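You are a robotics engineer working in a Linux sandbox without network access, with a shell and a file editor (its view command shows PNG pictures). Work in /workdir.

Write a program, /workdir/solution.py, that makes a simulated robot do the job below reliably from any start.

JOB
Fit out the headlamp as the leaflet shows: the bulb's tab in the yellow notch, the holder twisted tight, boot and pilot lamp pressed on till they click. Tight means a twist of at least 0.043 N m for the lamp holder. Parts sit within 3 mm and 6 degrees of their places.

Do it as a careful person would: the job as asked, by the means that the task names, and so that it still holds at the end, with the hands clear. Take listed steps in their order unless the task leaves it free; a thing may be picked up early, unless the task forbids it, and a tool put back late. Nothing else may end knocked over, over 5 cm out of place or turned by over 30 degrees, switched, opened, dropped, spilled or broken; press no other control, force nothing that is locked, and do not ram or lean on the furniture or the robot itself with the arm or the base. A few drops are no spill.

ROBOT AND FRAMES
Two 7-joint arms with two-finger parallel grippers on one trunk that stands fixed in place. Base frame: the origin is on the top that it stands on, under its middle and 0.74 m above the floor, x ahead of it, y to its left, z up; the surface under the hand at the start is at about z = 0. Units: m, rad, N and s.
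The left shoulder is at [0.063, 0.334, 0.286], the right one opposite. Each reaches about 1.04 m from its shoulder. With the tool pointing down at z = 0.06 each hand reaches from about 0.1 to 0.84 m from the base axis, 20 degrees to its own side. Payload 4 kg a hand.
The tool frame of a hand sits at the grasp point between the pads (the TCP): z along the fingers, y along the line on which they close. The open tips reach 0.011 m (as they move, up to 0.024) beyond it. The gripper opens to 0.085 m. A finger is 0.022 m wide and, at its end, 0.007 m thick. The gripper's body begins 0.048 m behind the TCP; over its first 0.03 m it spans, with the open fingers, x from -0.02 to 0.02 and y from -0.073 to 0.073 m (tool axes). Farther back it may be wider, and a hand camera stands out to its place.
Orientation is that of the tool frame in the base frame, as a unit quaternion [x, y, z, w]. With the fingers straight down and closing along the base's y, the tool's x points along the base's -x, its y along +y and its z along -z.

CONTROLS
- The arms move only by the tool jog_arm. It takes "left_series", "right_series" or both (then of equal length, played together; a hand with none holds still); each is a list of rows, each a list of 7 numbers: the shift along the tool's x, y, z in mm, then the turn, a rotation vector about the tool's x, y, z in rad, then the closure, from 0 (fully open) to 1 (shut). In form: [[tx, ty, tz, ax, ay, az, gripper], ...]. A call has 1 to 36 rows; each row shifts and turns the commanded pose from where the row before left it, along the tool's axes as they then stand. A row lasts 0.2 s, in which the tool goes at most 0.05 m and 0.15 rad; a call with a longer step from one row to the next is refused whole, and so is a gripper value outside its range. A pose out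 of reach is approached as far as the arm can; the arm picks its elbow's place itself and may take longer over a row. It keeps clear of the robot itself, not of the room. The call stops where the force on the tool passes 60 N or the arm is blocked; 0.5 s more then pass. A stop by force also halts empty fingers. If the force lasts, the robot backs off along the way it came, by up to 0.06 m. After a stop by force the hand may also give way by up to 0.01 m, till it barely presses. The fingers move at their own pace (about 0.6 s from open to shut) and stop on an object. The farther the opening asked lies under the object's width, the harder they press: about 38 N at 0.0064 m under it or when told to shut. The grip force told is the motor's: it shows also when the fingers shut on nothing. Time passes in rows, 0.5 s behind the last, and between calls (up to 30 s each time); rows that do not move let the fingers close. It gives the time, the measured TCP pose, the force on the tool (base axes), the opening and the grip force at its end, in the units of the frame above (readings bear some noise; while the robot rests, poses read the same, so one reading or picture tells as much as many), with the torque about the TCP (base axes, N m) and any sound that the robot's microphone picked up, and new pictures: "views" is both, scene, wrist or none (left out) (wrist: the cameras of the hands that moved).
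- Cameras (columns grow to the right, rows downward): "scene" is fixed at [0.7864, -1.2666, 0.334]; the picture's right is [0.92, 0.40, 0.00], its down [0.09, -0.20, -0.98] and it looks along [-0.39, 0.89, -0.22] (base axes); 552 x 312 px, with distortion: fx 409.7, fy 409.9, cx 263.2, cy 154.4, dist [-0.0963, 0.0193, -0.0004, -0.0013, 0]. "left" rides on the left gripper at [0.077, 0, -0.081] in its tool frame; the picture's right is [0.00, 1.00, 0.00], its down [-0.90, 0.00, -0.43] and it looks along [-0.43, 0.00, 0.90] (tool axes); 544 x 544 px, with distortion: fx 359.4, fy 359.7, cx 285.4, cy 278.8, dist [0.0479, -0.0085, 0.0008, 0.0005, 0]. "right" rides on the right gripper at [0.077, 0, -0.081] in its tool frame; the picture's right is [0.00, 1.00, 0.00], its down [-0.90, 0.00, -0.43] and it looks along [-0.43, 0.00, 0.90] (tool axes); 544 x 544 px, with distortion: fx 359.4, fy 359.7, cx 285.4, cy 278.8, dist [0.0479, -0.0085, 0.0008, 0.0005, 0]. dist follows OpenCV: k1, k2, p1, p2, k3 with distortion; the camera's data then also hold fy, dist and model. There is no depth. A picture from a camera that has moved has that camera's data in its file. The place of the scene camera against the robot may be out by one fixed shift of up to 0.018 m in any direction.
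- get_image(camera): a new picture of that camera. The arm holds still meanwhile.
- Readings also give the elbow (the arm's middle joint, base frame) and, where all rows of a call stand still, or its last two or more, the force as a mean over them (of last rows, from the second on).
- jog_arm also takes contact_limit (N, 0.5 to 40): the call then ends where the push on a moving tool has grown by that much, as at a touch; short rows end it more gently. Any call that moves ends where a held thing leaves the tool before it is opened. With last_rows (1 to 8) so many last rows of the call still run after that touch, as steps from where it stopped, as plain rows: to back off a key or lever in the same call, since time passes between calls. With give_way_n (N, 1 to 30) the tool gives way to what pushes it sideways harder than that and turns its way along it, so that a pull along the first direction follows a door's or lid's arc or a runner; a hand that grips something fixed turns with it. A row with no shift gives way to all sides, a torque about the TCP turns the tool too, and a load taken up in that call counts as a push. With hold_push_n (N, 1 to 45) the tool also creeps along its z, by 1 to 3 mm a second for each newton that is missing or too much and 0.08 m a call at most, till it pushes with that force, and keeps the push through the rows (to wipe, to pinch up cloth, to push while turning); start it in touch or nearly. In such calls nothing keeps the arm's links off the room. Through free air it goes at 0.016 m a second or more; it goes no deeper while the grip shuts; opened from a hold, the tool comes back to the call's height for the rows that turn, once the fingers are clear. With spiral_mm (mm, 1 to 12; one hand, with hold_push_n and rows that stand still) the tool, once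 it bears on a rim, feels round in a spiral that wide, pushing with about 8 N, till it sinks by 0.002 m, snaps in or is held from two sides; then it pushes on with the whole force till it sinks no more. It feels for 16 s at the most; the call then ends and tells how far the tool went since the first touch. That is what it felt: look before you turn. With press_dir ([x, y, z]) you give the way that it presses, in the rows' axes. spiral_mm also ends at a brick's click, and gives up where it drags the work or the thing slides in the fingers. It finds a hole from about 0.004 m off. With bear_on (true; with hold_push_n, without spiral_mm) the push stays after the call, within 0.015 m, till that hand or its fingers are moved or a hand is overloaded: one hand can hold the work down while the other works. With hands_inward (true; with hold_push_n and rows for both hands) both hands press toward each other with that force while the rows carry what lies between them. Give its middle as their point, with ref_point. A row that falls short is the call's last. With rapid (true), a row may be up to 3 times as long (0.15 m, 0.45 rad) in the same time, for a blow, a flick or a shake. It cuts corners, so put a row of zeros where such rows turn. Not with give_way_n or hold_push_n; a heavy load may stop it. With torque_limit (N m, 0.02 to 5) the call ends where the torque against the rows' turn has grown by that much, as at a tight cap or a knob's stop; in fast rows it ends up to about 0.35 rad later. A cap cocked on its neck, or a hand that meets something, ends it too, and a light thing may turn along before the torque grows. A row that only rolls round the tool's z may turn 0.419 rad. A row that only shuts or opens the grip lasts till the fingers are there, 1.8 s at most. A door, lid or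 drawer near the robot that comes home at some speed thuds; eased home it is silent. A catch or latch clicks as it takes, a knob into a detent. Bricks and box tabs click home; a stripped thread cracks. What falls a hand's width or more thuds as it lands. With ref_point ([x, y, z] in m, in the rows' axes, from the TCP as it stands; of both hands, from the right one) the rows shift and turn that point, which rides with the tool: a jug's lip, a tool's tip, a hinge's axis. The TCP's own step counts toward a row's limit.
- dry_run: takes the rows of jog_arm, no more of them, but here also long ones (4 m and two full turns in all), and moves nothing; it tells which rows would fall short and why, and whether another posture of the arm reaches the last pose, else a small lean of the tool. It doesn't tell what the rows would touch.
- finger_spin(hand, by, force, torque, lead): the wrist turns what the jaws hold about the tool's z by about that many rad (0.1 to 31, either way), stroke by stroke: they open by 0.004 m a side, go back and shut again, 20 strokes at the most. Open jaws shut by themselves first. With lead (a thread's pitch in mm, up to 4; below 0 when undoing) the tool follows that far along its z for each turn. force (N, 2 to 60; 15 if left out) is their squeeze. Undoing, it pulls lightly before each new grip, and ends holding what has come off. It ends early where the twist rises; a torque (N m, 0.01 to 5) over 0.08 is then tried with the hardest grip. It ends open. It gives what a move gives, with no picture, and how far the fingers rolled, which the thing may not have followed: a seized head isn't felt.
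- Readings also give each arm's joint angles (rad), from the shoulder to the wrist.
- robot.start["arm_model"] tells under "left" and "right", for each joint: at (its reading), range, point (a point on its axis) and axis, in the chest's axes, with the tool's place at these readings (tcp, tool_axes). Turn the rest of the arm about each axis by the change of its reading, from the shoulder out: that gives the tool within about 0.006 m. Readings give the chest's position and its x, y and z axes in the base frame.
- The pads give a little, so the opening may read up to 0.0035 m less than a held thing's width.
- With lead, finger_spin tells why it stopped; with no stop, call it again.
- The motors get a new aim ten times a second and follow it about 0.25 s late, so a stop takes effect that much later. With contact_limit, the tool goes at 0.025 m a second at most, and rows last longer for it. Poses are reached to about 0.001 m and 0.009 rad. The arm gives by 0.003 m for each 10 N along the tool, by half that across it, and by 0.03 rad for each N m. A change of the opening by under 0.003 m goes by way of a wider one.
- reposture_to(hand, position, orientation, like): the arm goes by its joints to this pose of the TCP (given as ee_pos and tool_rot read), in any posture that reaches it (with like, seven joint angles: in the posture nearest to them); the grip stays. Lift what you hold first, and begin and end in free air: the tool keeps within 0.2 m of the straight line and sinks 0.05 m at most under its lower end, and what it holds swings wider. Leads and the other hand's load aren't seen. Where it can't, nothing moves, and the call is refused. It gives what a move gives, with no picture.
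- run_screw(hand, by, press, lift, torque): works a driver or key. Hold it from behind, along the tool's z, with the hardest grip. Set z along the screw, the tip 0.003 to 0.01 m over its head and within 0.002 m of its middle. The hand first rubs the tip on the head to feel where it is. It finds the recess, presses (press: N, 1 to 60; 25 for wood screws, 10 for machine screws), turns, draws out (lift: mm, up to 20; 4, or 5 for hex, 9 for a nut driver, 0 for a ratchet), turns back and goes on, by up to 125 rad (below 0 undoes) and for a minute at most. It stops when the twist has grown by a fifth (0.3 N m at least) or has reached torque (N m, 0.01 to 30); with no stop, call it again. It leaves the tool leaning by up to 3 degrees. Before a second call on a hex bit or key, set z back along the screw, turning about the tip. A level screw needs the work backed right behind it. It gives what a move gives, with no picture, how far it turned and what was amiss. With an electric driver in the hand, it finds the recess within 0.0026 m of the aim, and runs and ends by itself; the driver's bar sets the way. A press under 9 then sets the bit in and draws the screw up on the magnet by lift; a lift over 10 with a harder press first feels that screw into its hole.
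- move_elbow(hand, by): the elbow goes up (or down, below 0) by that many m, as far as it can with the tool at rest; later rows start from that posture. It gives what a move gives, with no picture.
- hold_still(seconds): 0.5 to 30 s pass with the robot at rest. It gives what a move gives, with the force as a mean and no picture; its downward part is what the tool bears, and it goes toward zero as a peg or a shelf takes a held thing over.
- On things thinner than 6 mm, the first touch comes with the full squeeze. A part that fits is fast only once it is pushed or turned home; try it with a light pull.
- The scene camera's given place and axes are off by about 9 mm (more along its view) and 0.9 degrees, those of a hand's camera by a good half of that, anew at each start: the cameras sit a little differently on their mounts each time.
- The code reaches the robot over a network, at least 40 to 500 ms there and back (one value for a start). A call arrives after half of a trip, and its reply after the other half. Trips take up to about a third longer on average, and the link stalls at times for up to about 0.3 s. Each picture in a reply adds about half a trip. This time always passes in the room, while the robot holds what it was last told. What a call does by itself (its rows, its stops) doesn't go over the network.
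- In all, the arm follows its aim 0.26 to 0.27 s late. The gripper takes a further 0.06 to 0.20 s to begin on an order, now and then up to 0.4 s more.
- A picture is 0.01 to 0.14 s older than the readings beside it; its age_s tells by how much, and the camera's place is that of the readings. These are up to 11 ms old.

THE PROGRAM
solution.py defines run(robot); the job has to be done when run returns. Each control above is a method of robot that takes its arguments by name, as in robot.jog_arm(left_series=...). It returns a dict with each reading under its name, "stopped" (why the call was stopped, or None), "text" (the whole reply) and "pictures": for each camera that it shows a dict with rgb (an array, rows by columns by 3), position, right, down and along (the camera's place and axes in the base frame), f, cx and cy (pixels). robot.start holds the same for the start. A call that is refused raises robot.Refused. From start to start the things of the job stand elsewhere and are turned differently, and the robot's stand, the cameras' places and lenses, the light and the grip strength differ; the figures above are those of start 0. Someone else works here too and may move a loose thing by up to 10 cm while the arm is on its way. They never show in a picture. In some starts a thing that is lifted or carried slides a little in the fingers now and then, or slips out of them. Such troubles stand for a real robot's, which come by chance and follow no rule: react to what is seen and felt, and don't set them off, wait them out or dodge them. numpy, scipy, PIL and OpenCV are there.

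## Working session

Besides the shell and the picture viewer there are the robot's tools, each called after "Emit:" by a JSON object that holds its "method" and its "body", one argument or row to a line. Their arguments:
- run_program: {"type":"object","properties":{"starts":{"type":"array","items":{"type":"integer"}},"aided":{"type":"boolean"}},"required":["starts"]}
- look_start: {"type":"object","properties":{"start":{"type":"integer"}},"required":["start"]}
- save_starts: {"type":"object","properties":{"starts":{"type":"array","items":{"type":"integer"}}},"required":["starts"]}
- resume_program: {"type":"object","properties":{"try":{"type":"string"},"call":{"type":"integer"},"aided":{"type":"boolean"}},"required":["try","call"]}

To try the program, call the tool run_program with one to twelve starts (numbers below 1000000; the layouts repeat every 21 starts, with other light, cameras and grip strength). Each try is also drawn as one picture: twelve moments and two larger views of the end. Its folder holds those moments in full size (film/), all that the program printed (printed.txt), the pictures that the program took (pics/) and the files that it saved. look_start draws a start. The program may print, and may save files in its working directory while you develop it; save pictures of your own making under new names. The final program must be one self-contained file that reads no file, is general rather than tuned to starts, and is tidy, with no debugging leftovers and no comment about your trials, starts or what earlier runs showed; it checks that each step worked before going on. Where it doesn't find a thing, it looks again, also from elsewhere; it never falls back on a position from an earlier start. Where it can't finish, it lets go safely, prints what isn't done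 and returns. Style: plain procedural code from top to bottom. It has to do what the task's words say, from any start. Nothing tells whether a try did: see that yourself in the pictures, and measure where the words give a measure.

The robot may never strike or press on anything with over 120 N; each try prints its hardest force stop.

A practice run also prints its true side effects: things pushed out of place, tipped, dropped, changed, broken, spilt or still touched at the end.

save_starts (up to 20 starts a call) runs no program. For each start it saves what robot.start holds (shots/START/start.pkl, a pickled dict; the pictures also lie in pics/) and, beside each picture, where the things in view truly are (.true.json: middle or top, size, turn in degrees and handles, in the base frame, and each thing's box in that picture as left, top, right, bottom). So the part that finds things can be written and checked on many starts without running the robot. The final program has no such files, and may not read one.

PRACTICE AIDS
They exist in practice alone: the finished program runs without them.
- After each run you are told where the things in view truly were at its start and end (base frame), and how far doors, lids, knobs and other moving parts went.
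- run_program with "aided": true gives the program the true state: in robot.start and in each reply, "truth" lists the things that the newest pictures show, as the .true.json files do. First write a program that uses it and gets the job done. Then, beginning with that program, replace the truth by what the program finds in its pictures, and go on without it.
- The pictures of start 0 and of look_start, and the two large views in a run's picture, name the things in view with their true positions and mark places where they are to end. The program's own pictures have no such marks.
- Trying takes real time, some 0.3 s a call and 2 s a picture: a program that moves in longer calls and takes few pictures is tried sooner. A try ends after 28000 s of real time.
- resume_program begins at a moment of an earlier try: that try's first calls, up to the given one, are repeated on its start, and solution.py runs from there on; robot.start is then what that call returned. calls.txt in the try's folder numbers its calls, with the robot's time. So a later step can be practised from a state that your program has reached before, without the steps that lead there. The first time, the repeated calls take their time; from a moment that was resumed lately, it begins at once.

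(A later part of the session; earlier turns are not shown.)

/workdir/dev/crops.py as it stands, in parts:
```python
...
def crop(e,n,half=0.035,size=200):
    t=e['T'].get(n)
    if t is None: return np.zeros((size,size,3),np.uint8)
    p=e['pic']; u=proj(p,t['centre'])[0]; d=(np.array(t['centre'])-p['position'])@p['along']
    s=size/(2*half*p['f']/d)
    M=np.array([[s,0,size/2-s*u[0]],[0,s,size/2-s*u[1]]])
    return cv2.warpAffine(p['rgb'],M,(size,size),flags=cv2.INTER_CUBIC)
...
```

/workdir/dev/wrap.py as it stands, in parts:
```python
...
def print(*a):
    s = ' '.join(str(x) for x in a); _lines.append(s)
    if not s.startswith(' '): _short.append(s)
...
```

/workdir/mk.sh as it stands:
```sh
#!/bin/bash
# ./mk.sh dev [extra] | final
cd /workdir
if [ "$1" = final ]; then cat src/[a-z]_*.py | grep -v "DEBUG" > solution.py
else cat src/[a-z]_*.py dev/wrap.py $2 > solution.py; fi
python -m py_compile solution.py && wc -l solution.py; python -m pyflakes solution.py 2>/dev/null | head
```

```bash
cd /workdir; cat src/h_look.py src/i_steps.py
```

```text
# ---------------------------------------------------------------- looking for things

def choose_arm(robot):
    """Takes the arm on the mat's side. Gives the mat's rough place, or None."""
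    arm.robot, arm.closure, arm.load, arm.clicked = robot, 0.0, None, False
    cam.at = np.array([0.077, 0, -0.081])
    cam.axes = turn([0, -math.atan2(0.43, 0.9), 0]) @ turn(UP * math.pi / 2)
    pictures = robot.start["pictures"]
    mats = [mat for name in ("left", "right", "scene") if (mat := find_mat(make_view(pictures[name])))]
    for hand, lean, yaw in itertools.product(("right", "left"), (0, 0.4), (0, -1.2, 1.2, -2.3, 2.3)):
        if not mats:
            use_arm(hand)
            if rise(0.31) and move(arm.tcp, orient(easy_yaw(arm.tcp) + yaw, lean)) and (mat := find_mat(look())):
                mats.append(mat)
    if mats:
        use_arm("left" if mats[0].middle[1] > 0 else "right")
    return mats[0].middle if mats else None


def use_arm(hand):
    start = arm.robot.start
    arm.hand, arm.shoulder = hand, at_height(start["arm_model"][hand]["point"][0], start["chest position"][2])
    note(getattr(arm, "reply", start))
    arm.idle = np.array(arm.reply["left_ee_pos" if hand == "right" else "right_ee_pos"])


def survey(middle):
    """Six views from high over a point, all round it."""
    views, way = [], -math.copysign(1, posture(arm.tcp, arm.tool)[1])
    rise(0.3)
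    for k, (height, aside) in enumerate(((0.3, 0.05), (0.23, -0.04), (0.28, -0.06), (0.23, 0.04), (0.28, 0.06), (0.24, -0.05))):
        tool = orient(easy_yaw(middle) + way * math.radians(52 * k - 130), 0.15 * (k % 2))
        move(at_height(middle, height) + tool[:, 1] * aside, tool)
        views.append(look())
        if k == 2:
            raise_elbow()
    return views


def get_bearings(middle):
    """Calibrates the camera, and finds the headlamp, its notch, the free table and the parts. Tells whether it did."""
    for _ in range(3):
        views = survey(middle)
        mat = calibrate(views)
        if mat is None:
            middle = next((seen.middle for view in views if (seen := find_mat(view))), middle)
            continue
        learn_table(views, *mat)
        table.mat = middle = lamp.at = mat[0]
        lamp.yaw_known = False
        if find_lamp(views, middle, 0.15) and (notch := yellow_notch(views)) is not None:
            lamp.notch = notch - lamp.yaw
            find_leaflet(views)
            table.grid = ground_grid(middle, 0.5, 0, CELL)
            table.bare = np.zeros(table.grid.shape[:2], bool)
            note_ground(views)
            for part in PARTS:
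                part.place = next(iter(sightings(part, views, middle, 0.45)), None)
            return True
    return False


def look_round(point, sides=(-50, 50)):
    """Close views of a point, with the wrist turned by so many degrees from the middle of its range."""
    out, distance = -heading(easy_yaw(point)), apart(point, arm.shoulder)
    lean = math.asin(np.clip((distance - np.clip(distance, 0.27, 0.62)) / 0.45, -0.6, 0.6))
    views, roll = [], math.degrees(posture(arm.tcp, arm.tool)[1])
    for degrees in sorted(sides, key=lambda side: abs(side - roll)):
        travel(point - out * 0.14 * math.tan(lean), turn(np.cross(out, UP) * lean) @ orient(easy_yaw(point) + math.radians(degrees)))
        views.append(look())
    note_ground(views)
    return views


def see_lamp():
    """Finds the headlamp from where the hand is, or else from higher up. Tells whether it did."""
    if find_lamp([look()], lamp.at, 0.12):
        return True
    views = []
    for degrees in (-60, 60):
        rise(0.24)
        move(at_height(lamp.at, 0.24), orient(easy_yaw(lamp.at) + math.radians(degrees)))
        views.append(look())
    return find_lamp(views, lamp.at, 0.2)


def search_lamp(part):
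    """Yields the part's pose if it is in its place on the headlamp."""
    for sides in ((-50, 50), (-110, 0, 110)):
        views = look_round(lamp.at, sides)
        find_lamp(views, lamp.at, 0.12)
        if pose := find_on_lamp(part, views):
            pose.views, pose.on_lamp = views, True
            yield pose


def search_near(part, places, sides=(-50, 50)):
    """Looks at each of these places, follows up what it sees from there, and yields the poses that it finds."""
    for _ in range(len(places) + 2):
        if not places:
            break
        near = places.pop(0)
        views = look_round(near, sides)
        poses = [pose for spot in sightings(part, views, near, 0.16)[:2] if (pose := fit_part(part, views, spot))]
        if poses:
            pose = max(poses, key=lambda pose: pose.quality)
            pose.views, pose.on_lamp = views, False
            if apart(middle_of(part, pose), near) < 0.05:
                yield pose
            else:
                places.insert(0, middle_of(part, pose))


def search(part):
    """Yields likely poses of the part: where it was last, then all over the table."""
    if part.place is not None:
        if apart(part.place, station(part)) < 0.03:
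            yield from search_lamp(part)
        yield from search_near(part, [part.place])
        yield from search_near(part, [part.place], (-110, 0, 110))
    views = survey(table.mat)
    find_lamp(views, lamp.at, 0.15)
    yield from search_near(part, sightings(part, views, table.mat, 0.48)[:3])
    yield from search_lamp(part)
    ring = circle(table.mat, 0.24, DEGREES[::40])
    yield from search_near(part, list(ring[intrusion(ring, table.mat) < 0.02]))


def locate(part):
    """The part's pose and turn, or None. A doubtful match counts only where the whole search finds no better."""
    set_opening(part.opening)
    pose = None
    for found in search(part):
        if pose is None or found.on_lamp or found.quality > pose.quality:
            pose = found
        if pose.on_lamp or pose.quality > 1.45:
            break
    if pose is None:
        return None
    part.place = middle_of(part, pose)
    pose.turn = part_turn(part, pose.views, pose)
    if part is BULB and pose.turn is None and tilt_of(pose) < 0.5:
        pose.turn = part_turn(part, pose.views + look_round(part.place, (-130, 130)), pose)
    for share in (0.2, 0.5, 0.8):
        note_bare(pose.foot + pose.axis * part.height * share, part.radius + 4 * MM)
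    return pose

# ---------------------------------------------------------------- handling a part

TIGHT = 0.07


def pick(part, pose, tool, held):
    """Comes down over the part, watching that it stays there, and grips it. Tells whether it has it.
    A part that was missed on the way down and then found in the same place is only hidden from close by."""
    def grip_point():
        return middle_of(part, pose) - tool @ middle_of(part, held)

    confirmed = part.missed is not None and apart(part.missed, pose.foot) < 4 * MM
    set_opening(part.opening)
    above = travel(grip_point(), tool)
    for height, options in ((0.045, {}), (0, {"step": 0.012, "contact_limit": 4})):
        if above:
            move(grip_point() + UP * height, tool, **options)
        if np.linalg.norm(arm.tcp - grip_point() - UP * height) > (10 if height else 5) * MM:
            part.blocked.append((grip_point(), yaw_of(tool)))
            return False
        if not find_again(part, look(), pose) and not confirmed:
            part.missed = pose.foot
            return False
    if np.linalg.norm(arm.tcp - grip_point()) > 1.5 * MM:
        move(grip_point(), tool, step=0.004, contact_limit=4)
    fingers(held.width - 11 * MM)
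    if abs(reading("opening") - held.width) > 4 * MM:
        fingers(part.opening)
        return False
    middle = arm.tool.T @ (middle_of(part, pose) - arm.tcp) * [1, 0, 1]
    held.axis = unit(arm.tool.T @ pose.axis * [1, 0, 1])
    held.foot = middle - held.axis * part.middle
    held.turn = None if pose.turn is None else pose.turn - yaw_of(arm.tool)
    arm.load, part.blocked, part.missed = (part, held), [], None
    return True


def holding(part, held):
    """Tells whether the part is still between the fingers, and notes where it was last."""
    if arm.load:
        part.place = at_height(arm.tcp, 0)
        if reading("opening") < held.width - 5 * MM:
            arm.load = None
    return arm.load is not None


def let_go(part):
    fingers(part.opening)
    arm.load = None
    rise()


def check_hold(part, held):
    """Looks whether the part has slid or turned in the fingers, and brings held up to date. Gives the view."""
    view = look()
    pose = find_in_hand(part, view, Bag(foot=arm.tcp + arm.tool @ held.foot, axis=arm.tool @ held.axis))
    if pose.quality > 0.5:
        held.foot, held.axis = arm.tool.T @ (pose.foot - arm.tcp), arm.tool.T @ pose.axis
        if held.turn is not None and tilt_of(pose) < 0.5:
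            held.turn = part_turn(part, [view], pose, held.turn + yaw_of(arm.tool)) - yaw_of(arm.tool)
    return view


def slant_of(held):
    return math.atan2(-held.axis[0], -held.axis[2])


def set_down(part, held, spot, tool):
    """Puts the held part on the table with the tilt that it has in this tool pose."""
    tilt = slant_of(held) + math.atan2(tool[2, 0], -tool[2, 2])
    travel(spot, tool)
    for height in (0.03, 6 * MM):
        if not holding(part, held):
            return
        check_hold(part, held)
        tool = orient(yaw_of(tool), wrap(tilt - slant_of(held)))
        foot = at_height(spot - tool @ held.axis * part.middle, foot_height(part, tilt) + height)
        move(foot - tool @ held.foot, tool, **({"contact_limit": 3} if height < 0.01 else {}))
    if not arm.reply["stopped"]:
        move(arm.aim[0] - UP * 0.014, step=1 * MM, contact_limit=1.5)
    let_go(part)
    part.place = spot


def lamp_pose(part, held, grasp, height):
    """The tool pose that holds the part upright over its place with its foot at this height."""
    tool = orient(wanted_turn(part) - held.turn if grasp.aligned else yaw_of(grasp.new_tool), -slant_of(held))
    return station(part) + UP * (height + part.middle) - tool @ middle_of(part, held), tool


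def line_up(part, held, grasp):
    """Brings the part to just over its place, by looking at both. Tells whether it got there."""
    for _ in range(5):
        move(*lamp_pose(part, held, grasp, part.entry))
        if not holding(part, held):
            return False
        if not find_lamp([check_hold(part, held)], lamp.at, 0.01) and abs(slant_of(held)) < 0.5:
            return False
        tcp, tool = lamp_pose(part, held, grasp, part.entry)
        askew = Rotation.from_matrix(tool.T @ arm.tool).magnitude()
        if apart(tcp + tool @ held.foot, arm.tcp + arm.tool @ held.foot) < 1 * MM and askew < 0.035:
            break
    return True


def push(force, **options):
    jog([STILL] * 9, hold_push_n=force, press_dir=(arm.tool.T @ -UP).tolist(), **options)


def insert(part, held, grasp):
    """Carries the part to the headlamp, and pushes it into its place. Lets go only once it is in."""
    def proud():
        return (arm.tcp + arm.tool @ held.foot)[2] - part.seat

    for attempt in range(3):
        tcp, tool = lamp_pose(part, held, grasp, part.entry)
        travel(tcp, orient(yaw_of(tool), np.clip(-slant_of(held), -0.45, 0.45)))
        if not holding(part, held) or not see_lamp():
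            return
        check_hold(part, held)
        tcp, tool = lamp_pose(part, held, grasp, part.entry)
        if apart(tcp, arm.tcp) > 0.015 or abs(slant_of(held)) > 0.45:
            travel(tcp, tool)
        if not line_up(part, held, grasp):
            continue
        arm.clicked = False
        free = move(*lamp_pose(part, held, grasp, part.seat + 12 * MM), step=0.012, contact_limit=6)
        if free and part is BULB and grasp.aligned:
            check_hold(part, held)
            move(*lamp_pose(part, held, grasp, part.seat + 8 * MM), contact_limit=4)
        push(part.push, **({"spiral_mm": 4} if attempt and not (free and part is BULB) else {}))
        if not arm.clicked and proud() > part.leeway and holding(part, held):
            check_hold(part, held)
        for force in (18, 26):
            if part.clicks and not arm.clicked and proud() < part.leeway:
                push(force)
        if holding(part, held) and (arm.clicked if part.clicks else proud() < part.leeway):
            let_go(part)
            part.place, part.seated, part.fast = station(part), True, part.clicks
            return


def tighten(pose):
    """Grips the holder where it sits and twists it clockwise, under a push, until it resists enough."""
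    held = pad_place(HOLDER, HOLDER.grips[0], 0, [(0, HOLDER.tips)], 0)
    if not pick(HOLDER, pose, orient(easy_yaw(lamp.at) + math.radians(105)), held):
        return
    start = yaw_of(arm.tool)
    if not HOLDER.twisted:
        jog([STILL] * 2 + [[0, 0, 0, 0, 0, 0.2]] * 14, hold_push_n=HOLDER.push, torque_limit=0.25)
    HOLDER.twisted = True
    while not HOLDER.fast and wrap(start - yaw_of(arm.tool), -0.5) < 3.8 and holding(HOLDER, held):
        before = yaw_of(arm.tool)
        if jog([[0, 0, 0, 0, 0, 0.025]] * 20, hold_push_n=HOLDER.push, torque_limit=TIGHT):
            jog([[0, 0, 0, 0, 0, 0.02]] + [STILL] * 4, hold_push_n=HOLDER.push)
            HOLDER.fast = reading("ft_torque")[2] > TIGHT
        if abs(wrap(before - yaw_of(arm.tool))) < 0.005:
            break
    let_go(HOLDER)


def is_home(part, pose):
    """Whether the part sits finished in its place."""
    off = middle_of(part, pose) - station(part) - UP * (part.home + part.middle)
    if DEBUG: print('      home?',part.name,off*1000,round(np.degrees(tilt_of(pose)),1),part.fast, None if pose.turn is None else round(np.degrees(wrap(pose.turn-wanted_turn(part)))))
    if not pose.on_lamp or part.clicks:
        return pose.on_lamp and part.fast
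    if math.hypot(off[0], off[1]) > 2.5 * MM or off[2] > 2.5 * MM or tilt_of(pose) > math.radians(5):
        return False
    if part is BULB:
        return pose.turn is not None and abs(wrap(pose.turn - wanted_turn(part))) < math.radians(3.5)
    return part.fast


def fit(part):
    """Finds the part and does whatever it needs next, until it is home. Tells whether it is."""
    for _ in range(12):
        rise()
        raise_elbow()
        pose = locate(part)
        if pose is None:
            print(f"The {part.name} is nowhere to be seen.")
            return False
        if is_home(part, pose):
            return True
        part.fast = False
        if part is HOLDER and part.seated and pose.on_lamp and pose.foot[2] < part.seat + 5 * MM:
            tighten(pose)
            continue
        part.seated = part.twisted = False
        grasp = choose_grasp(part, pose)
        if grasp is None or grasp.cost > 5:
            look_round(part.place, (-130, 0, 130))
            grasp = choose_grasp(part, pose)
        if grasp is None:
            print(f"The {part.name} lies where it can't be gripped.")
            return False
        if pick(part, pose, grasp.tool, grasp.held):
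            if grasp.spot is None:
                insert(part, grasp.held, grasp)
            else:
                set_down(part, grasp.held, grasp.spot, grasp.new_tool)
            put_away()
    return False


def put_away():
    """Sets whatever is still in the hand down on the table."""
    if arm.load and holding(*arm.load):
        part, held = arm.load
        lean = float(np.clip(-slant_of(held), -0.6, 1.1))
        _, spot, yaw = table_goal(part, held, lean, free_spots(arm.tcp))
        set_down(part, held, spot, orient(yaw, lean))


def run(robot):
    left = list(PARTS)
    for part in PARTS:
        part.place, part.missed, part.blocked = None, None, []
        part.seated = part.twisted = part.fast = False
    try:
        middle = choose_arm(robot)
        if middle is not None and get_bearings(middle):
            while left and fit(left[0]):
                print(f"The {left.pop(0).name} is fitted.")
        else:
            print("The headlamp is nowhere to be seen.")
    except robot.Refused as refusal:
        print(f"The robot refused a move: {refusal}")
    put_away()
    rise(0.2)
    if left:
        print("Not done: " + ", ".join(part.name for part in left) + ".")
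```

```bash
cd /workdir; ./mk.sh dev; time python dev/replay.py 28 013 2>&1 | tail -30; cat dev/wrap.py dev/scen.py
```

```text
1490 solution.py
t34 bulb at [ 201. -455.   -1.] tilt 0 q2.5
t70 bulb lamp [ 473. -502.   32.] tilt 0 q2.1
The bulb is fitted.
t77 lamp h at [ 650. -558.   -1.] tilt 0 q1.8
t114 lamp h lamp [ 473. -502.   61.] tilt 1 q2.3
t148 lamp h lamp [ 473. -502.   59.] tilt 0 q2.3
The lamp holder is fitted.
t156 dust b at [ 715. -609.   -2.] tilt 0 q2.0
t190 dust b lamp [ 474. -501.   54.] tilt 1 q2.0
The dust boot is fitted.
t198 pilot  at [ 331. -315.   -1.] tilt 0 q2.4
t232 pilot  lamp [ 509. -537.   44.] tilt 1 q2.2
The pilot lamp is fitted. 
t 232.29999999999998 cpu 70 pics 52

# ================================================================ development wrapper
import pickle, sys, time, builtins, traceback
np.set_printoptions(suppress=True, precision=2, linewidth=220)
DEBUG = True
_log, _lines, _short, _T = [], [], [], {}
def print(*a):
    s = ' '.join(str(x) for x in a); _lines.append(s)
    if not s.startswith(' '): _short.append(s)
_N = {'bulb': 'headlamp bulb', 'lamp holder': 'lamp holder', 'dust boot': 'dust boot', 'pilot lamp': 'pilot lamp'}
def _stack():
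    f, names = sys._getframe(2), []
    while f:
        n = f.f_code.co_name
        if n not in ('run', '_run', '<module>', '<genexpr>', 'wrapped', 'jog', '_jog', 'move', '_move') and f.f_globals is globals(): names.append(n)
        f = f.f_back
    return '<'.join(names[:3])
_cur = Bag(part=None)
def look():
    r = arm.robot.get_image(camera=arm.hand); p = dict(r['pictures'][arm.hand]); listen(r)
    v = make_view(p, arm.tcp, arm.tool, reading('opening'))
    p['png'] = cv2.imencode('.png', p.pop('rgb'))[1]
    for t in r.get('truth') or []: _T[t['name']] = t
    name = (_cur.part.name if _cur.part else '') + '/' + (lambda: _stack())().replace('look<', '').replace('<lambda><', '')
    _log.append(dict(name=name, pic=p, truth=r.get('truth'), hand=arm.hand, r={k: x for k, x in arm.reply.items() if k not in ('pictures', 'truth', 'arm_model')}))
    t = {t['name']: t for t in r.get('truth') or []}.get(_N[_cur.part.name]) if _cur.part else None
    print('  look', len(_log) - 1, name, '' if not t else 'TRUE %s yaw %s tilt %s foot %s' % (t['centre'], t['yaw'], t['tilt'], t['foot_top_z'][0]))
    return v
_jog = jog
_SKIP = ('left_', 'right_', 'chest', 'time_s', 'truth', 'stops so far', 'hardest')
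def jog(rows, **o):
    s = _jog(rows, **o); r = arm.reply
    extra = [l[:110] for l in r['text'].split('\n') if not l.startswith(_SKIP) and 'joints allow' not in l]
    print('  %.1f' % r['time_s'], _stack(), len(rows), {k: x for k, x in o.items() if k != 'press_dir'} or '', np.round(arm.tcp * 1000, 1), 'yaw %.0f lean %.0f' % (np.degrees(yaw_of(arm.tool)), np.degrees(np.arctan2(arm.tool[2, 0], -arm.tool[2, 2]))), 'F', reading('ft_force'), 'Mz', reading('ft_torque')[2], 'op', reading('opening'), 'j', np.round(reading('joint angles'), 1).tolist(), extra or '')
    if 'left the tool' in r['text']: print('t%.0f SLIP' % r['time_s'])
    elif s and 'contact' not in s and 'as much as was' not in s and 'torque' not in s and 'push' not in s: print('t%.0f STOP %s' % (r['time_s'], s[:80]))
    if 'leant' in r['text']: print('t%.0f LEANT' % r['time_s'])
    if 'spiral_mm' in o: print('spiral', extra)
    if 'out of reach' in r['text']: print('t%.0f short in %s' % (r['time_s'], _stack()))
    return s
def _trace(name, say):
    f = globals()[name]
    def wrapped(*a, **k):
        if name == 'fit': _cur.part = a[0]
        t0 = time.process_time(); out = f(*a, **k)
        s = say(a, out)
        if s is not None: print(s)
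        return out
    globals()[name] = wrapped
_trace('fit', lambda a, o: None)
_trace('locate', lambda a, o: 't%.0f %s %s' % (arm.reply['time_s'], a[0].name[:6], o and '%s %s tilt %.0f q%.1f' % ('lamp' if o.on_lamp else 'at', np.round(o.foot * 1000), np.degrees(tilt_of(o)), o.quality)))
_trace('pick', lambda a, o: None if o else 'pick failed')
_trace('line_up', lambda a, o: None if o else 'line_up failed')
_trace('check_hold', lambda a, o: '   held %s slant %.1f turn %s' % (np.round(a[1].foot * 1000, 1), np.degrees(slant_of(a[1])), a[1].turn and round(np.degrees(wrap(a[1].turn)), 1)))
_trace('find_lamp', lambda a, o: '   lamp %s %s %.1f' % (o, np.round(lamp.at * 1000, 1), np.degrees(getattr(lamp, 'yaw', 0))))
_trace('choose_grasp', lambda a, o: o and ((' ' if o.cost < 1 else '') + 'grasp cost %.1f lean %.0f->%.0f %s' % (o.cost, np.degrees(np.arctan2(o.tool[2, 0], -o.tool[2, 2])), np.degrees(np.arctan2(o.new_tool[2, 0], -o.new_tool[2, 2])), 'lamp' if o.spot is None else np.round(o.spot * 1000))))
_move = move
def move(tcp, *a, **k):
    ok = _move(tcp, *a, **k)
    if np.linalg.norm(arm.tcp - tcp) > 0.003: print('   miss', np.round((arm.tcp - tcp) * 1000, 1))
    return ok
_run = run
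def run(robot):
    try:
        _run(robot)
    except Exception:
        print(traceback.format_exc()[-700:])
    finally:
        pickle.dump(_log, open('log.pkl', 'wb')); open('trace.txt', 'w').write('\n'.join(_lines))
        builtins.print('\n'.join(_short), '\nt', arm.reply['time_s'], 'cpu %.0f' % time.process_time(), 'pics', len(_log))

# ================================================================ practice scenario: drops and a biased aim
_S = Bag(plan={}, rng=None, bias=np.zeros(3))
_insert, _lamp_pose, _run2 = insert, lamp_pose, run
def lamp_pose(*a):
    tcp, tool = _lamp_pose(*a)
    return tcp + _S.bias, tool
def insert(part, held, grasp):
    what = _S.plan.pop(part.name, None); _S.bias = np.zeros(3)
    if what == 'bias':
        _S.bias = heading(_S.rng.uniform(0, 6.28)) * 0.0032; print('SCEN bias', part.name)
    elif what:
        rise(); share = {'lift': 0.1, 'mid': 0.5, 'lamp': 1.0}[what]
        spot = arm.tcp + (station(part) - arm.tcp) * share + heading(_S.rng.uniform(0, 6.28)) * 0.015
        move(at_height(spot, 0.15), orient(yaw_of(arm.tool), _S.rng.uniform(-0.4, 0.4)))
        c = arm.closure; fingers(0.07); arm.closure = c; jog([STILL] * 3)
        print('t%.0f SCEN drop' % arm.reply['time_s'], what, part.name, np.round(arm.tcp * 1000))
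    out = _insert(part, held, grasp); _S.bias = np.zeros(3)
    return out
def run(robot):
    _S.rng = np.random.default_rng(int(abs(robot.start['right_ee_pos'][1] * 1e4 + robot.start['left_ee_pos'][1] * 1e6)))
    _S.plan = dict(zip([p.name for p in PARTS], _S.rng.permutation(['lift', 'mid', 'lamp', 'bias'])))
    _run2(robot)
real	1m12.718s
user	1m9.430s
sys	0m0.506s
```

```bash
cd /workdir; ls tmp | head -80; ls runs; ls dev
```

```text
a.png
b.png
colours.pkl
log.pkl
mount0.npy
o1.txt
o2.txt
rights.png
scenes.png
trace.txt
turn.png
v.png
002_start1
004_start0
005_start0
006_start0
006_start6
007_start0
008_start0
009_start0
010_start0
011_start10
011_start11
011_start12
011_start13
011_start15
011_start16
011_start2
011_start20
011_start3
011_start4
011_start7
011_start8
012_start0
012_start16
012_start3
013_start16
013_start23
013_start28
013_start29
013_start3
013_start32
014_start100
014_start101
014_start102
014_start103
014_start104
014_start107
015_start100
015_start101
015_start102
015_start103
015_start104
015_start107
aided_solution.py
cal_study.py
colours.py
crops.py
e1.py
h.py
lib0.py
lib1.py
prof.py
prof2.py
replay.py
runs
scen.py
shape.py
t_false.py
t_false2.py
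t_fit.py
t_hand.py
t_home.py
t_hy.py
t_lay.py
t_leaf.py
t_leaflet.py
t_map.py
t_onlamp.py
t_plan.py
t_q.py
t_ring.py
t_scene.py
t_settle.py
t_sight.py
t_turn.py
t_turn2.py
t_turn3.py
t_turn4.py
t_turn5.py
t_v.py
t_x.py
tmp
wrap.py
```

View /workdir/start0/pics/000_scene.png

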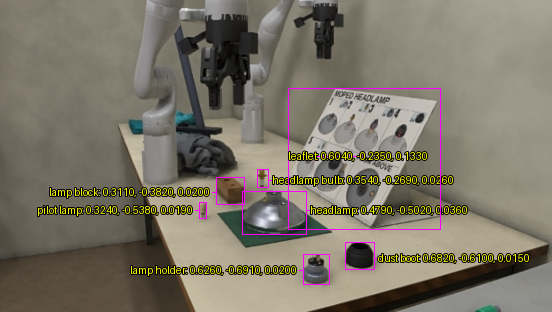

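```bash
cd /workdir; ls runs/002_start1 runs/002_start1/pics | head -60; ls runs/004_start0/pics | head -60; ls pics | head
```

```text
runs/002_start1:
pics

runs/002_start1/pics:
000_left.json
000_left.png
000_right.json
000_right.png
000_scene.json
000_scene.png
000_left.json
000_left.png
000_right.json
000_right.png
000_scene.json
000_scene.png
002_right.json
002_right.png
004_right.json
004_right.png
007_right.json
007_right.png
009_right.json
009_right.png
011_right.json
011_right.png
014_right.json
014_right.png
016_right.json
016_right.png
```

```bash
cd /workdir; python - <<'E'
from PIL import Image
import glob
fs=sorted(glob.glob('runs/004_start0/pics/*_right.png'))
W=Image.new('RGB',(4*400,2*400))
for i,f in enumerate(fs[:8]):
    W.paste(Image.open(f).resize((400,400)),((i%4)*400,(i//4)*400))
W.save('tmp/a.png'); print(fs)
E
```

```text
['runs/004_start0/pics/000_right.png', 'runs/004_start0/pics/002_right.png', 'runs/004_start0/pics/004_right.png', 'runs/004_start0/pics/007_right.png', 'runs/004_start0/pics/009_right.png', 'runs/004_start0/pics/011_right.png', 'runs/004_start0/pics/014_right.png', 'runs/004_start0/pics/016_right.png']
```

View /workdir/tmp/a.png

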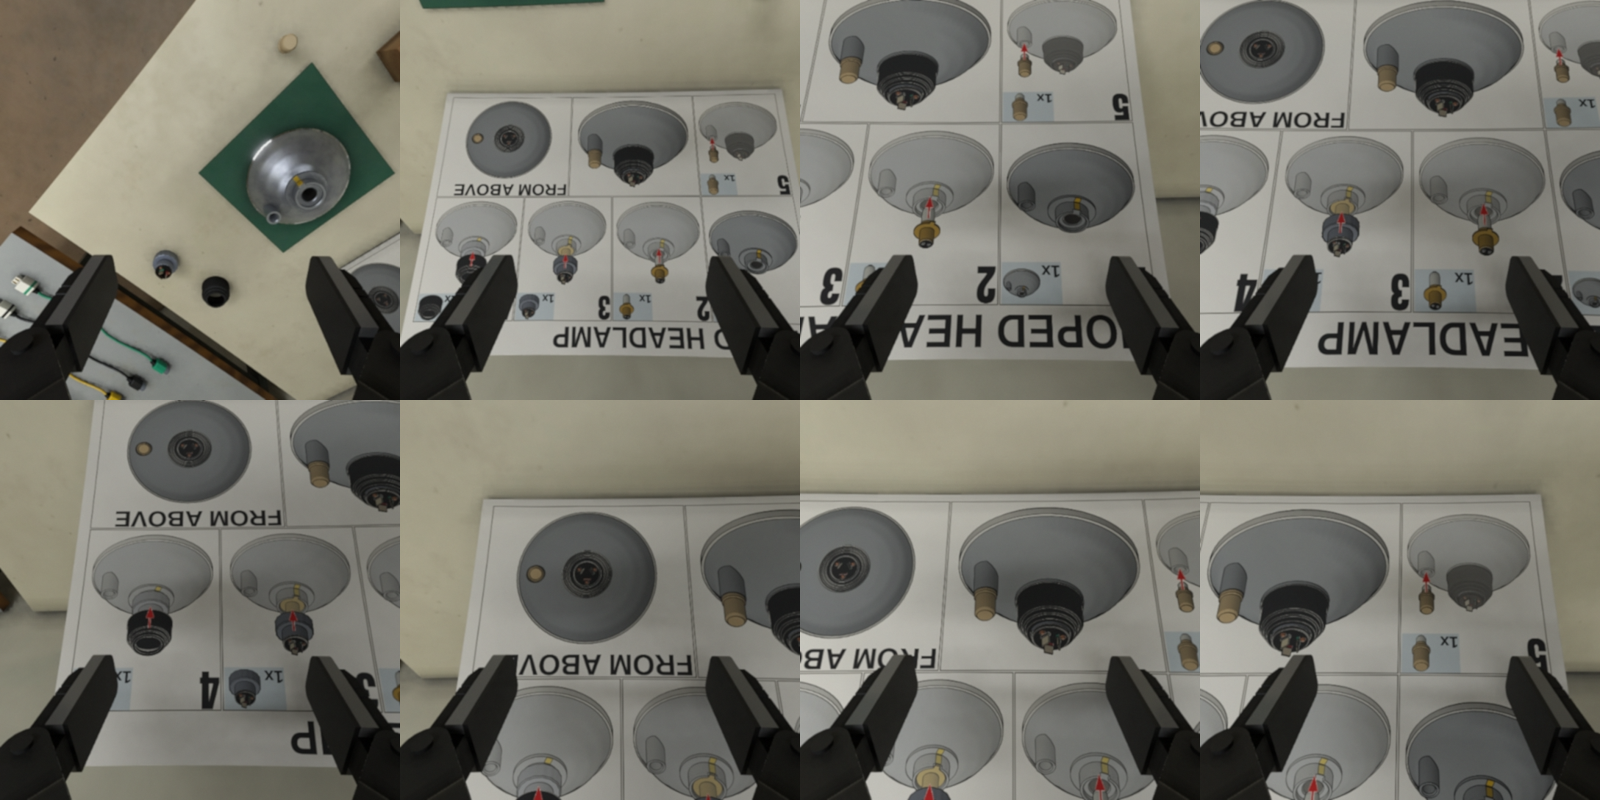

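```bash
cd /workdir; python - <<'E'
from PIL import Image
a=Image.open('runs/004_start0/pics/011_right.png'); b=Image.open('runs/004_start0/pics/009_right.png'); c=Image.open('runs/004_start0/pics/014_right.png'); d=Image.open('runs/004_start0/pics/007_right.png')
W=Image.new('RGB',(1600,800))
W.paste(a.crop((155,140,355,340)).resize((600,600),Image.LANCZOS),(0,0))
W.paste(d.crop((130,230,250,380)).resize((480,600),Image.LANCZOS),(600,0))
W.paste(c.crop((280,230,400,360)).resize((480,520),Image.LANCZOS),(1100,0))
W.save('tmp/a.png')
E
ls runs/013_start28; ls runs/013_start28/film; cat runs/013_start28/printed.txt | tail -30
```

```text
calls.txt
film
film.png
log.pkl
pics
printed.txt
solution.py
trace.txt
00_0s.png
01_17s.png
02_34s.png
03_51s.png
04_70s.png
05_84s.png
06_103s.png
07_121s.png
08_148s.png
09_184s.png
10_205s.png
11_234s.png
t2 STOP stopped in row 5 (left hand): the arm was blocked; the commanded pose is now the
t34 bulb at [ 201. -455.   -1.] tilt 0 q2.5
t70 bulb lamp [ 473. -502.   32.] tilt 0 q2.1
The bulb is fitted.
t77 lamp h at [ 650. -558.   -1.] tilt 0 q1.8
t114 lamp h lamp [ 473. -502.   61.] tilt 1 q2.3
t148 lamp h lamp [ 473. -502.   59.] tilt 0 q2.3
The lamp holder is fitted.
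t156 dust b at [ 715. -609.   -2.] tilt 0 q2.0
t190 dust b lamp [ 474. -501.   54.] tilt 1 q2.0
The dust boot is fitted.
t198 pilot  at [ 331. -315.   -1.] tilt 0 q2.4
t232 pilot  lamp [ 509. -537.   44.] tilt 1 q2.2
The pilot lamp is fitted. 
t 234.0 cpu 41 pics 49
```

View /workdir/tmp/a.png

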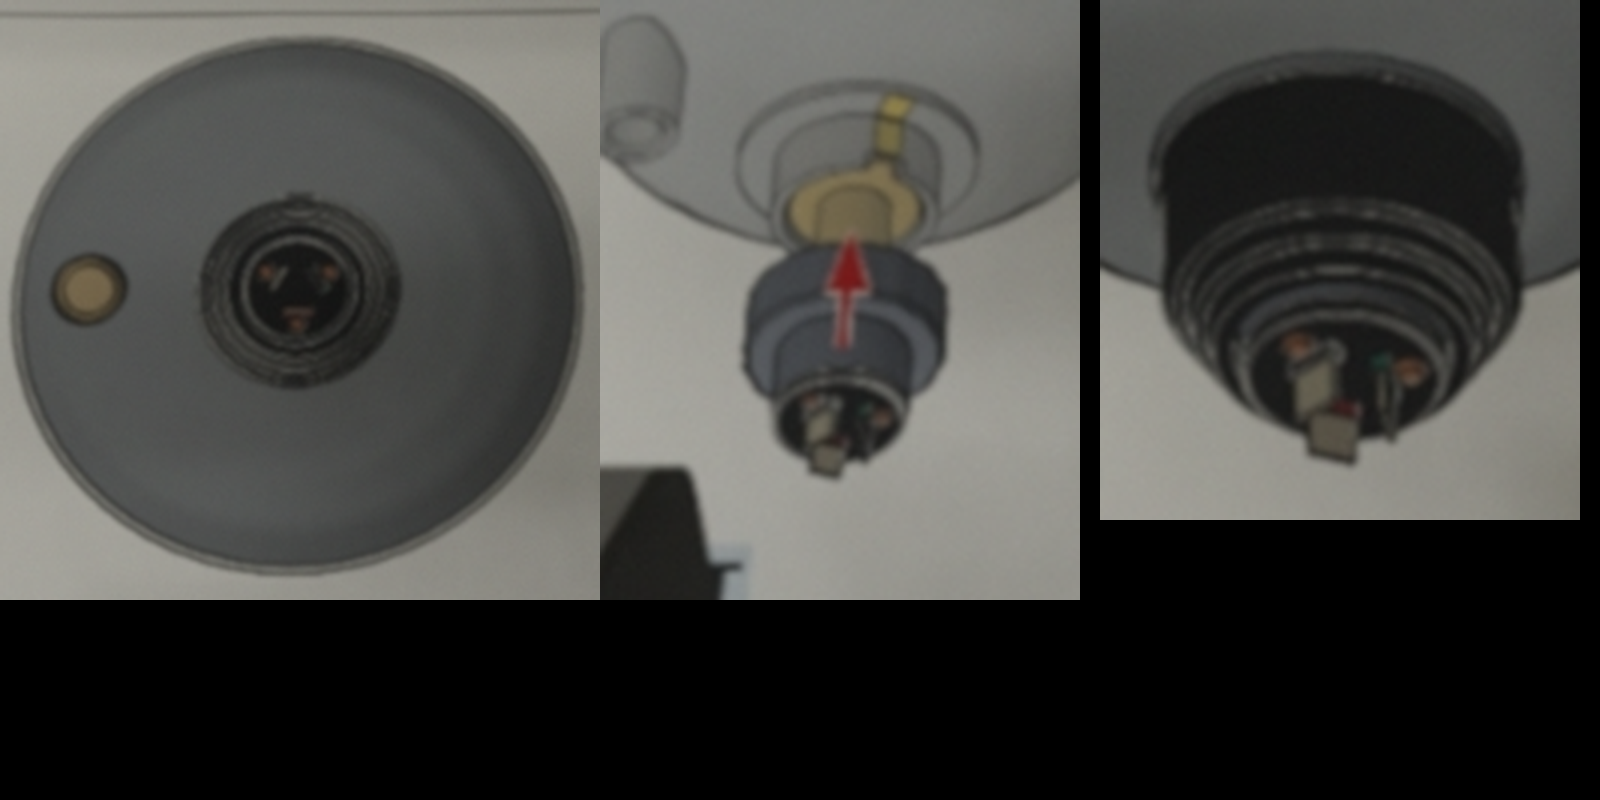

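```bash
cd /workdir; grep -h "home? lamp holder" runs/013_start*/trace.txt runs/015_start*/trace.txt; cat dev/t_home.py; python dev/t_home.py '013*' 'lamp holder' | tail -20
```

```text
      home? lamp holder [ -57.61 -180.93  -60.29] 0.0 False 38
      home? lamp holder [-0.43  0.17  0.78] 0.2 False -1
      home? lamp holder [-0.16  0.05 -1.48] 0.2 True 178
      home? lamp holder [124.54  61.66 -60.84] 0.0 False 149
      home? lamp holder [ 0.04 -0.53  0.93] 0.8 False 3
      home? lamp holder [-0.06 -0.24 -2.22] 0.7 True -175
      home? lamp holder [176.81 -56.13 -59.63] 0.0 False -64
      home? lamp holder [-0.12 -0.39  2.48] 0.7 False 0
      home? lamp holder [-0.27 -0.18 -0.5 ] 0.5 True -180
      home? lamp holder [-160.8    -4.47  -61.85] 0.0 False 90
      home? lamp holder [-219.81  -48.43  -60.79] 0.0 False 89
      home? lamp holder [-150.67  -23.58  -53.29] 110.7 False None
      home? lamp holder [-167.51  314.64  -52.38] 110.2 False None
      home? lamp holder [-176.06  448.98  -60.38] 0.0 False -58
      home? lamp holder [-0.63 -0.2   0.94] 0.6 False 1
      home? lamp holder [-0.39 -0.14 -1.85] 0.5 True 179
      home? lamp holder [   2.37 -227.62  -59.54] 0.0 False -138
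      home? lamp holder [ -42.81 -192.17  -59.2 ] 0.0 False -138
      home? lamp holder [-0.04 -0.11  3.17] 0.5 False 1
      home? lamp holder [-0.07 -0.08  0.34] 0.4 True -179
      home? lamp holder [ 113.11 -127.33  -59.69] 0.0 False -109
      home? lamp holder [-0.11 -0.19  2.76] 0.5 False 0
      home? lamp holder [-0.11 -0.12 -0.51] 0.5 True -179
      home? lamp holder [ -56.86 -181.18  -59.42] 0.0 False 37
      home? lamp holder [ -21.97 -228.82  -59.49] 0.0 False 41
      home? lamp holder [167.6   21.38 -59.44] 0.0 False 54
      home? lamp holder [-0.3  -0.27  4.01] 0.7 False 0
      home? lamp holder [-0.15 -0.19  0.83] 0.8 True 178
      home? lamp holder [   5.3  -195.51  -59.37] 0.0 False -160
      home? lamp holder [  -4.02 -188.31  -59.39] 0.0 False -163
      home? lamp holder [-0.3  -0.5   3.68] 0.5 False -1
      home? lamp holder [-0.4  -0.42  0.47] 0.7 True -180
      home? lamp holder [-118.46 -129.96  -59.59] 0.0 False 147
      home? lamp holder [-106.05  -99.82  -53.17] 110.7 False None
      home? lamp holder [-135.38  258.22  -60.72] 0.0 False -107
      home? lamp holder [-0.43 -0.2   1.52] 0.5 False 0
      home? lamp holder [-0.4  -0.28 -1.39] 0.6 True -180
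      home? lamp holder [187.88 -41.9  -60.46] 0.0 False 118
      home? lamp holder [  68.23 -156.02  -60.88] 0.0 False 168
      home? lamp holder [-0.24 -0.14  1.86] 0.7 False 3
      home? lamp holder [-0.14  0.08 -1.72] 0.6 True -176
      home? lamp holder [-121.97 -118.6   -59.43] 0.0 False 36
      home? lamp holder [  -2.33 -155.41  -60.34] 0.0 False 18
      home? lamp holder [-0.08 -0.03  2.38] 0.4 False -1
      home? lamp holder [-0.24 -0.01 -0.78] 0.4 True -180
      home? lamp holder [124.12  63.46 -59.79] 0.0 False 149
      home? lamp holder [  55.38 -148.98  -59.5 ] 0.0 False 49
      home? lamp holder [-0.08 -0.27  2.18] 0.5 False -2
      home? lamp holder [ 0.05 -0.23 -0.46] 0.3 True 176
import glob,re,sys
for f in sorted(glob.glob('/workdir/runs/%s_start*/trace.txt'%sys.argv[1])):
    last=None; ly=None
    for l in open(f):
        if 'look' in l and 'TRUE' in l: last=l.split('TRUE')[1].strip()
        if l.startswith('   lamp True'): ly=l.split()[-1]
        if l.startswith('t') and ' lamp [' in l: q=l.split()[-1]; on=True
        elif l.startswith('t') and ' at [' in l: on=False
        if 'home? '+sys.argv[2] in l and on: print(f.split('/')[3][:12].ljust(12),last[last.index(']')-5:],'| lamp',ly,'|',l.split(sys.argv[2])[1].strip().replace('False',''),q)
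013_start16  0.082] yaw 133.0 tilt 0 foot 0.062 | lamp -44.9 | [-0.43  0.17  0.78] 0.2  -1 q2.3
013_start16  0.079] yaw -48.0 tilt 0 foot 0.059 | lamp -45.7 | [-0.16  0.05 -1.48] 0.2 True 178 q2.3
013_start23  0.082] yaw -129.0 tilt 0 foot 0.062 | lamp 46.7 | [ 0.04 -0.53  0.93] 0.8  3 q2.0
013_start23  0.079] yaw 51.0 tilt 0 foot 0.059 | lamp 46.1 | [-0.06 -0.24 -2.22] 0.7 True -175 q2.0
013_start28  0.082] yaw 135.0 tilt 0 foot 0.062 | lamp -44.6 | [-0.12 -0.39  2.48] 0.7  0 q2.3
013_start28  0.079] yaw -45.0 tilt 0 foot 0.059 | lamp -45.1 | [-0.27 -0.18 -0.5 ] 0.5 True -180 q2.3
013_start29  0.082] yaw 138.0 tilt 0 foot 0.062 | lamp -43.3 | [-0.63 -0.2   0.94] 0.6  1 q2.3
013_start29  0.079] yaw -42.0 tilt 0 foot 0.059 | lamp -41.9 | [-0.39 -0.14 -1.85] 0.5 True 179 q2.3
013_start3   0.082] yaw 134.0 tilt 0 foot 0.062 | lamp -47.2 | [-0.04 -0.11  3.17] 0.5  1 q2.2
013_start3   0.079] yaw -47.0 tilt 0 foot 0.059 | lamp -47.4 | [-0.07 -0.08  0.34] 0.4 True -179 q2.2
013_start32  0.082] yaw 131.0 tilt 0 foot 0.062 | lamp -50.2 | [-0.11 -0.19  2.76] 0.5  0 q2.3
013_start32  0.079] yaw -50.0 tilt 0 foot 0.059 | lamp -50.7 | [-0.11 -0.12 -0.51] 0.5 True -179 q2.2
```

```bash
cd /workdir; cp -r src tmp/src_before_tidy; grep -n '.\{121,\}' src/*.py | grep -v DEBUG | awk -F: '{print $1":"$2": "length($0)}' | wc -l; grep -n '.\{121,\}' src/*.py | grep -v DEBUG; python - <<'E'
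import ast,re,collections
src=''.join(l for f in sorted(__import__('glob').glob('src/[a-z]_*.py')) for l in open(f) if 'DEBUG' not in l)
t=ast.parse(src)
names=collections.Counter(n.id for n in ast.walk(t) if isinstance(n,ast.Name) and isinstance(n.ctx,ast.Load))
for n in t.body:
    if isinstance(n,ast.FunctionDef):
        if not names[n.name]: print('unused fn',n.name)
        st={m.id for m in ast.walk(n) if isinstance(m,ast.Name) and isinstance(m.ctx,ast.Store)}|{a.arg for a in n.args.args}
        ld={m.id for m in ast.walk(n) if isinstance(m,ast.Name) and isinstance(m.ctx,ast.Load)}
        if st-ld-{'_'}: print('unused in',n.name,st-ld-{'_'})
        if not ast.get_docstring(n): print('   nodoc',n.name,n.end_lineno-n.lineno)
    elif isinstance(n,ast.Assign):
        for m in ast.walk(n):
            if isinstance(m,ast.Name) and isinstance(m.ctx,ast.Store) and not names[m.id]: print('unused const',m.id)
attrs=collections.Counter(n.attr for n in ast.walk(t) if isinstance(n,ast.Attribute) and isinstance(n.ctx,ast.Load))
for n in ast.walk(t):
    if isinstance(n,ast.Attribute) and isinstance(n.ctx,ast.Store) and not attrs[n.attr]: print('unused attr',n.attr)
    if isinstance(n,ast.Call) and getattr(n.func,'id','')=='Bag':
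        for k in n.keywords:
            if k.arg and not attrs[k.arg]: print('unused field',k.arg)
E
```

```text
19
src/b_cam.py:61:        pad = [(x, y, z) for x in (-0.012, 0.012) for y in (gap - 0.0005, gap + 0.009) for z in (tip + 0.001, tip - 0.04)]
src/b_cam.py:63:                ((gap + 0.004, tip - 0.006), (gap + 0.014, tip - 0.012), (gap + 0.02, tip - 0.04), (gap + 0.004, tip - 0.04))]
src/b_cam.py:65:                   ((gap, tip - 0.04), (gap + 0.025, tip - 0.036), (0.075, -0.045), (0.075, -0.065), (gap * 0.7, -0.065))]
src/c_model.py:92:    band = [middle + heading(yaw + side * math.pi / 2) * (MAT_HALF + gap) + heading(yaw + (side + 1) * math.pi / 2) * along
src/c_model.py:152:                matches.append((view, places - foot, normals, (project(view, places) * normals).sum(1) + offsets, weight))
src/d_find.py:53:    low = min(min(z * MM * axis[2] - radius * MM * abs(math.sin(tilt)) for radius, *ends, _ in part.stack for z in ends),
src/e_lamp.py:22:            matches.append((view, normals, (pixels * normals).sum(1) + offsets, (clear > 0.9) * ramp(strength, 0.02, 0.08)))
src/e_lamp.py:41:    score = disc_mean(steel, 0.75 * LAMP_RIM / cell, LAMP_RIM / cell) - disc_mean(steel, LAMP_RIM / cell, 1.2 * LAMP_RIM / cell)
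src/e_lamp.py:117:        return seen_mean(views, on_part(pose, circle(UP * z * MM, np.array(radii)[:, None, None] * MM, DEGREES)), measure).mean(0)
src/e_lamp.py:162:    shift, edges = snap_to_edges(pose.shape, [view], lambda x: (pose.foot + [*x, 0], pose.axis), [0, 0], np.full(2, 5 * MM))
src/e_lamp.py:175:    frame, spread = np.array([expected.axis, across, view.tool[:, 1]]), np.array([4 * MM, 0.8 * MM, 0.8 * MM, 0.03, 0.02])
src/f_arm.py:68:    """Takes a thing that is known by its shape off the map, and works out how deep each cell lies within other things."""
src/f_arm.py:97:    fingers = [(x, gap + y, tip + z) for y, z, half in ((0, 0, 11 * MM), (7 * MM, 0, 11 * MM), (13 * MM, -12 * MM, 8 * MM),
src/f_arm.py:100:    fittings = [(0.1, 0.015, -0.075), (0.1, 0.015, -0.11), (0.06, 0, -0.075), (0.09, 0.015, -0.15), (-0.06, 0.015, -0.085)]
src/f_arm.py:168:    rows = [[*(axes[k].T @ (places[k + 1] - places[k]) / MM), *Rotation.from_matrix(axes[k].T @ axes[k + 1]).as_rotvec()]
src/g_plan.py:101:                    yield yaws, lean, held, on_lamp, new_lean, price + 60 * abs(aside) + 150 * max(0, 10 * MM - held.stretch)
src/g_plan.py:112:        costs += sum(10 * (apart(tcps, tcp) < 0.02) * (np.abs(wrap(2 * (yaws - yaw))) < 0.8) for tcp, yaw in part.blocked)
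src/h_look.py:32:    for k, (height, aside) in enumerate(((0.3, 0.05), (0.23, -0.04), (0.28, -0.06), (0.23, 0.04), (0.28, 0.06), (0.24, -0.05))):
src/h_look.py:70:        travel(point - out * 0.14 * math.tan(lean), turn(np.cross(out, UP) * lean) @ orient(easy_yaw(point) + math.radians(degrees)))
   nodoc heading 1
   nodoc bearing 1
   nodoc wrap 1
   nodoc unit 1
   nodoc dot 1
   nodoc turn 1
   nodoc at_height 1
   nodoc circle 1
   nodoc place_view 1
   nodoc project 9
   nodoc on_plane 2
   nodoc greenness 1
   nodoc mat_edge_rays 6
   nodoc ground_grid 3
   nodoc tilt_of 1
   nodoc middle_of 1
   nodoc socket_place 1
   nodoc station 1
   nodoc yaw_of 1
   nodoc reading 1
   nodoc listen 2
   nodoc note 4
   nodoc rise 1
   nodoc fingers 4
   nodoc raise_elbow 2
   nodoc look 3
   nodoc foot_height 1
   nodoc lamp_costs 2
   nodoc use_arm 4
   nodoc let_go 3
   nodoc slant_of 1
   nodoc push 1
unused fn run
   nodoc run 17
```

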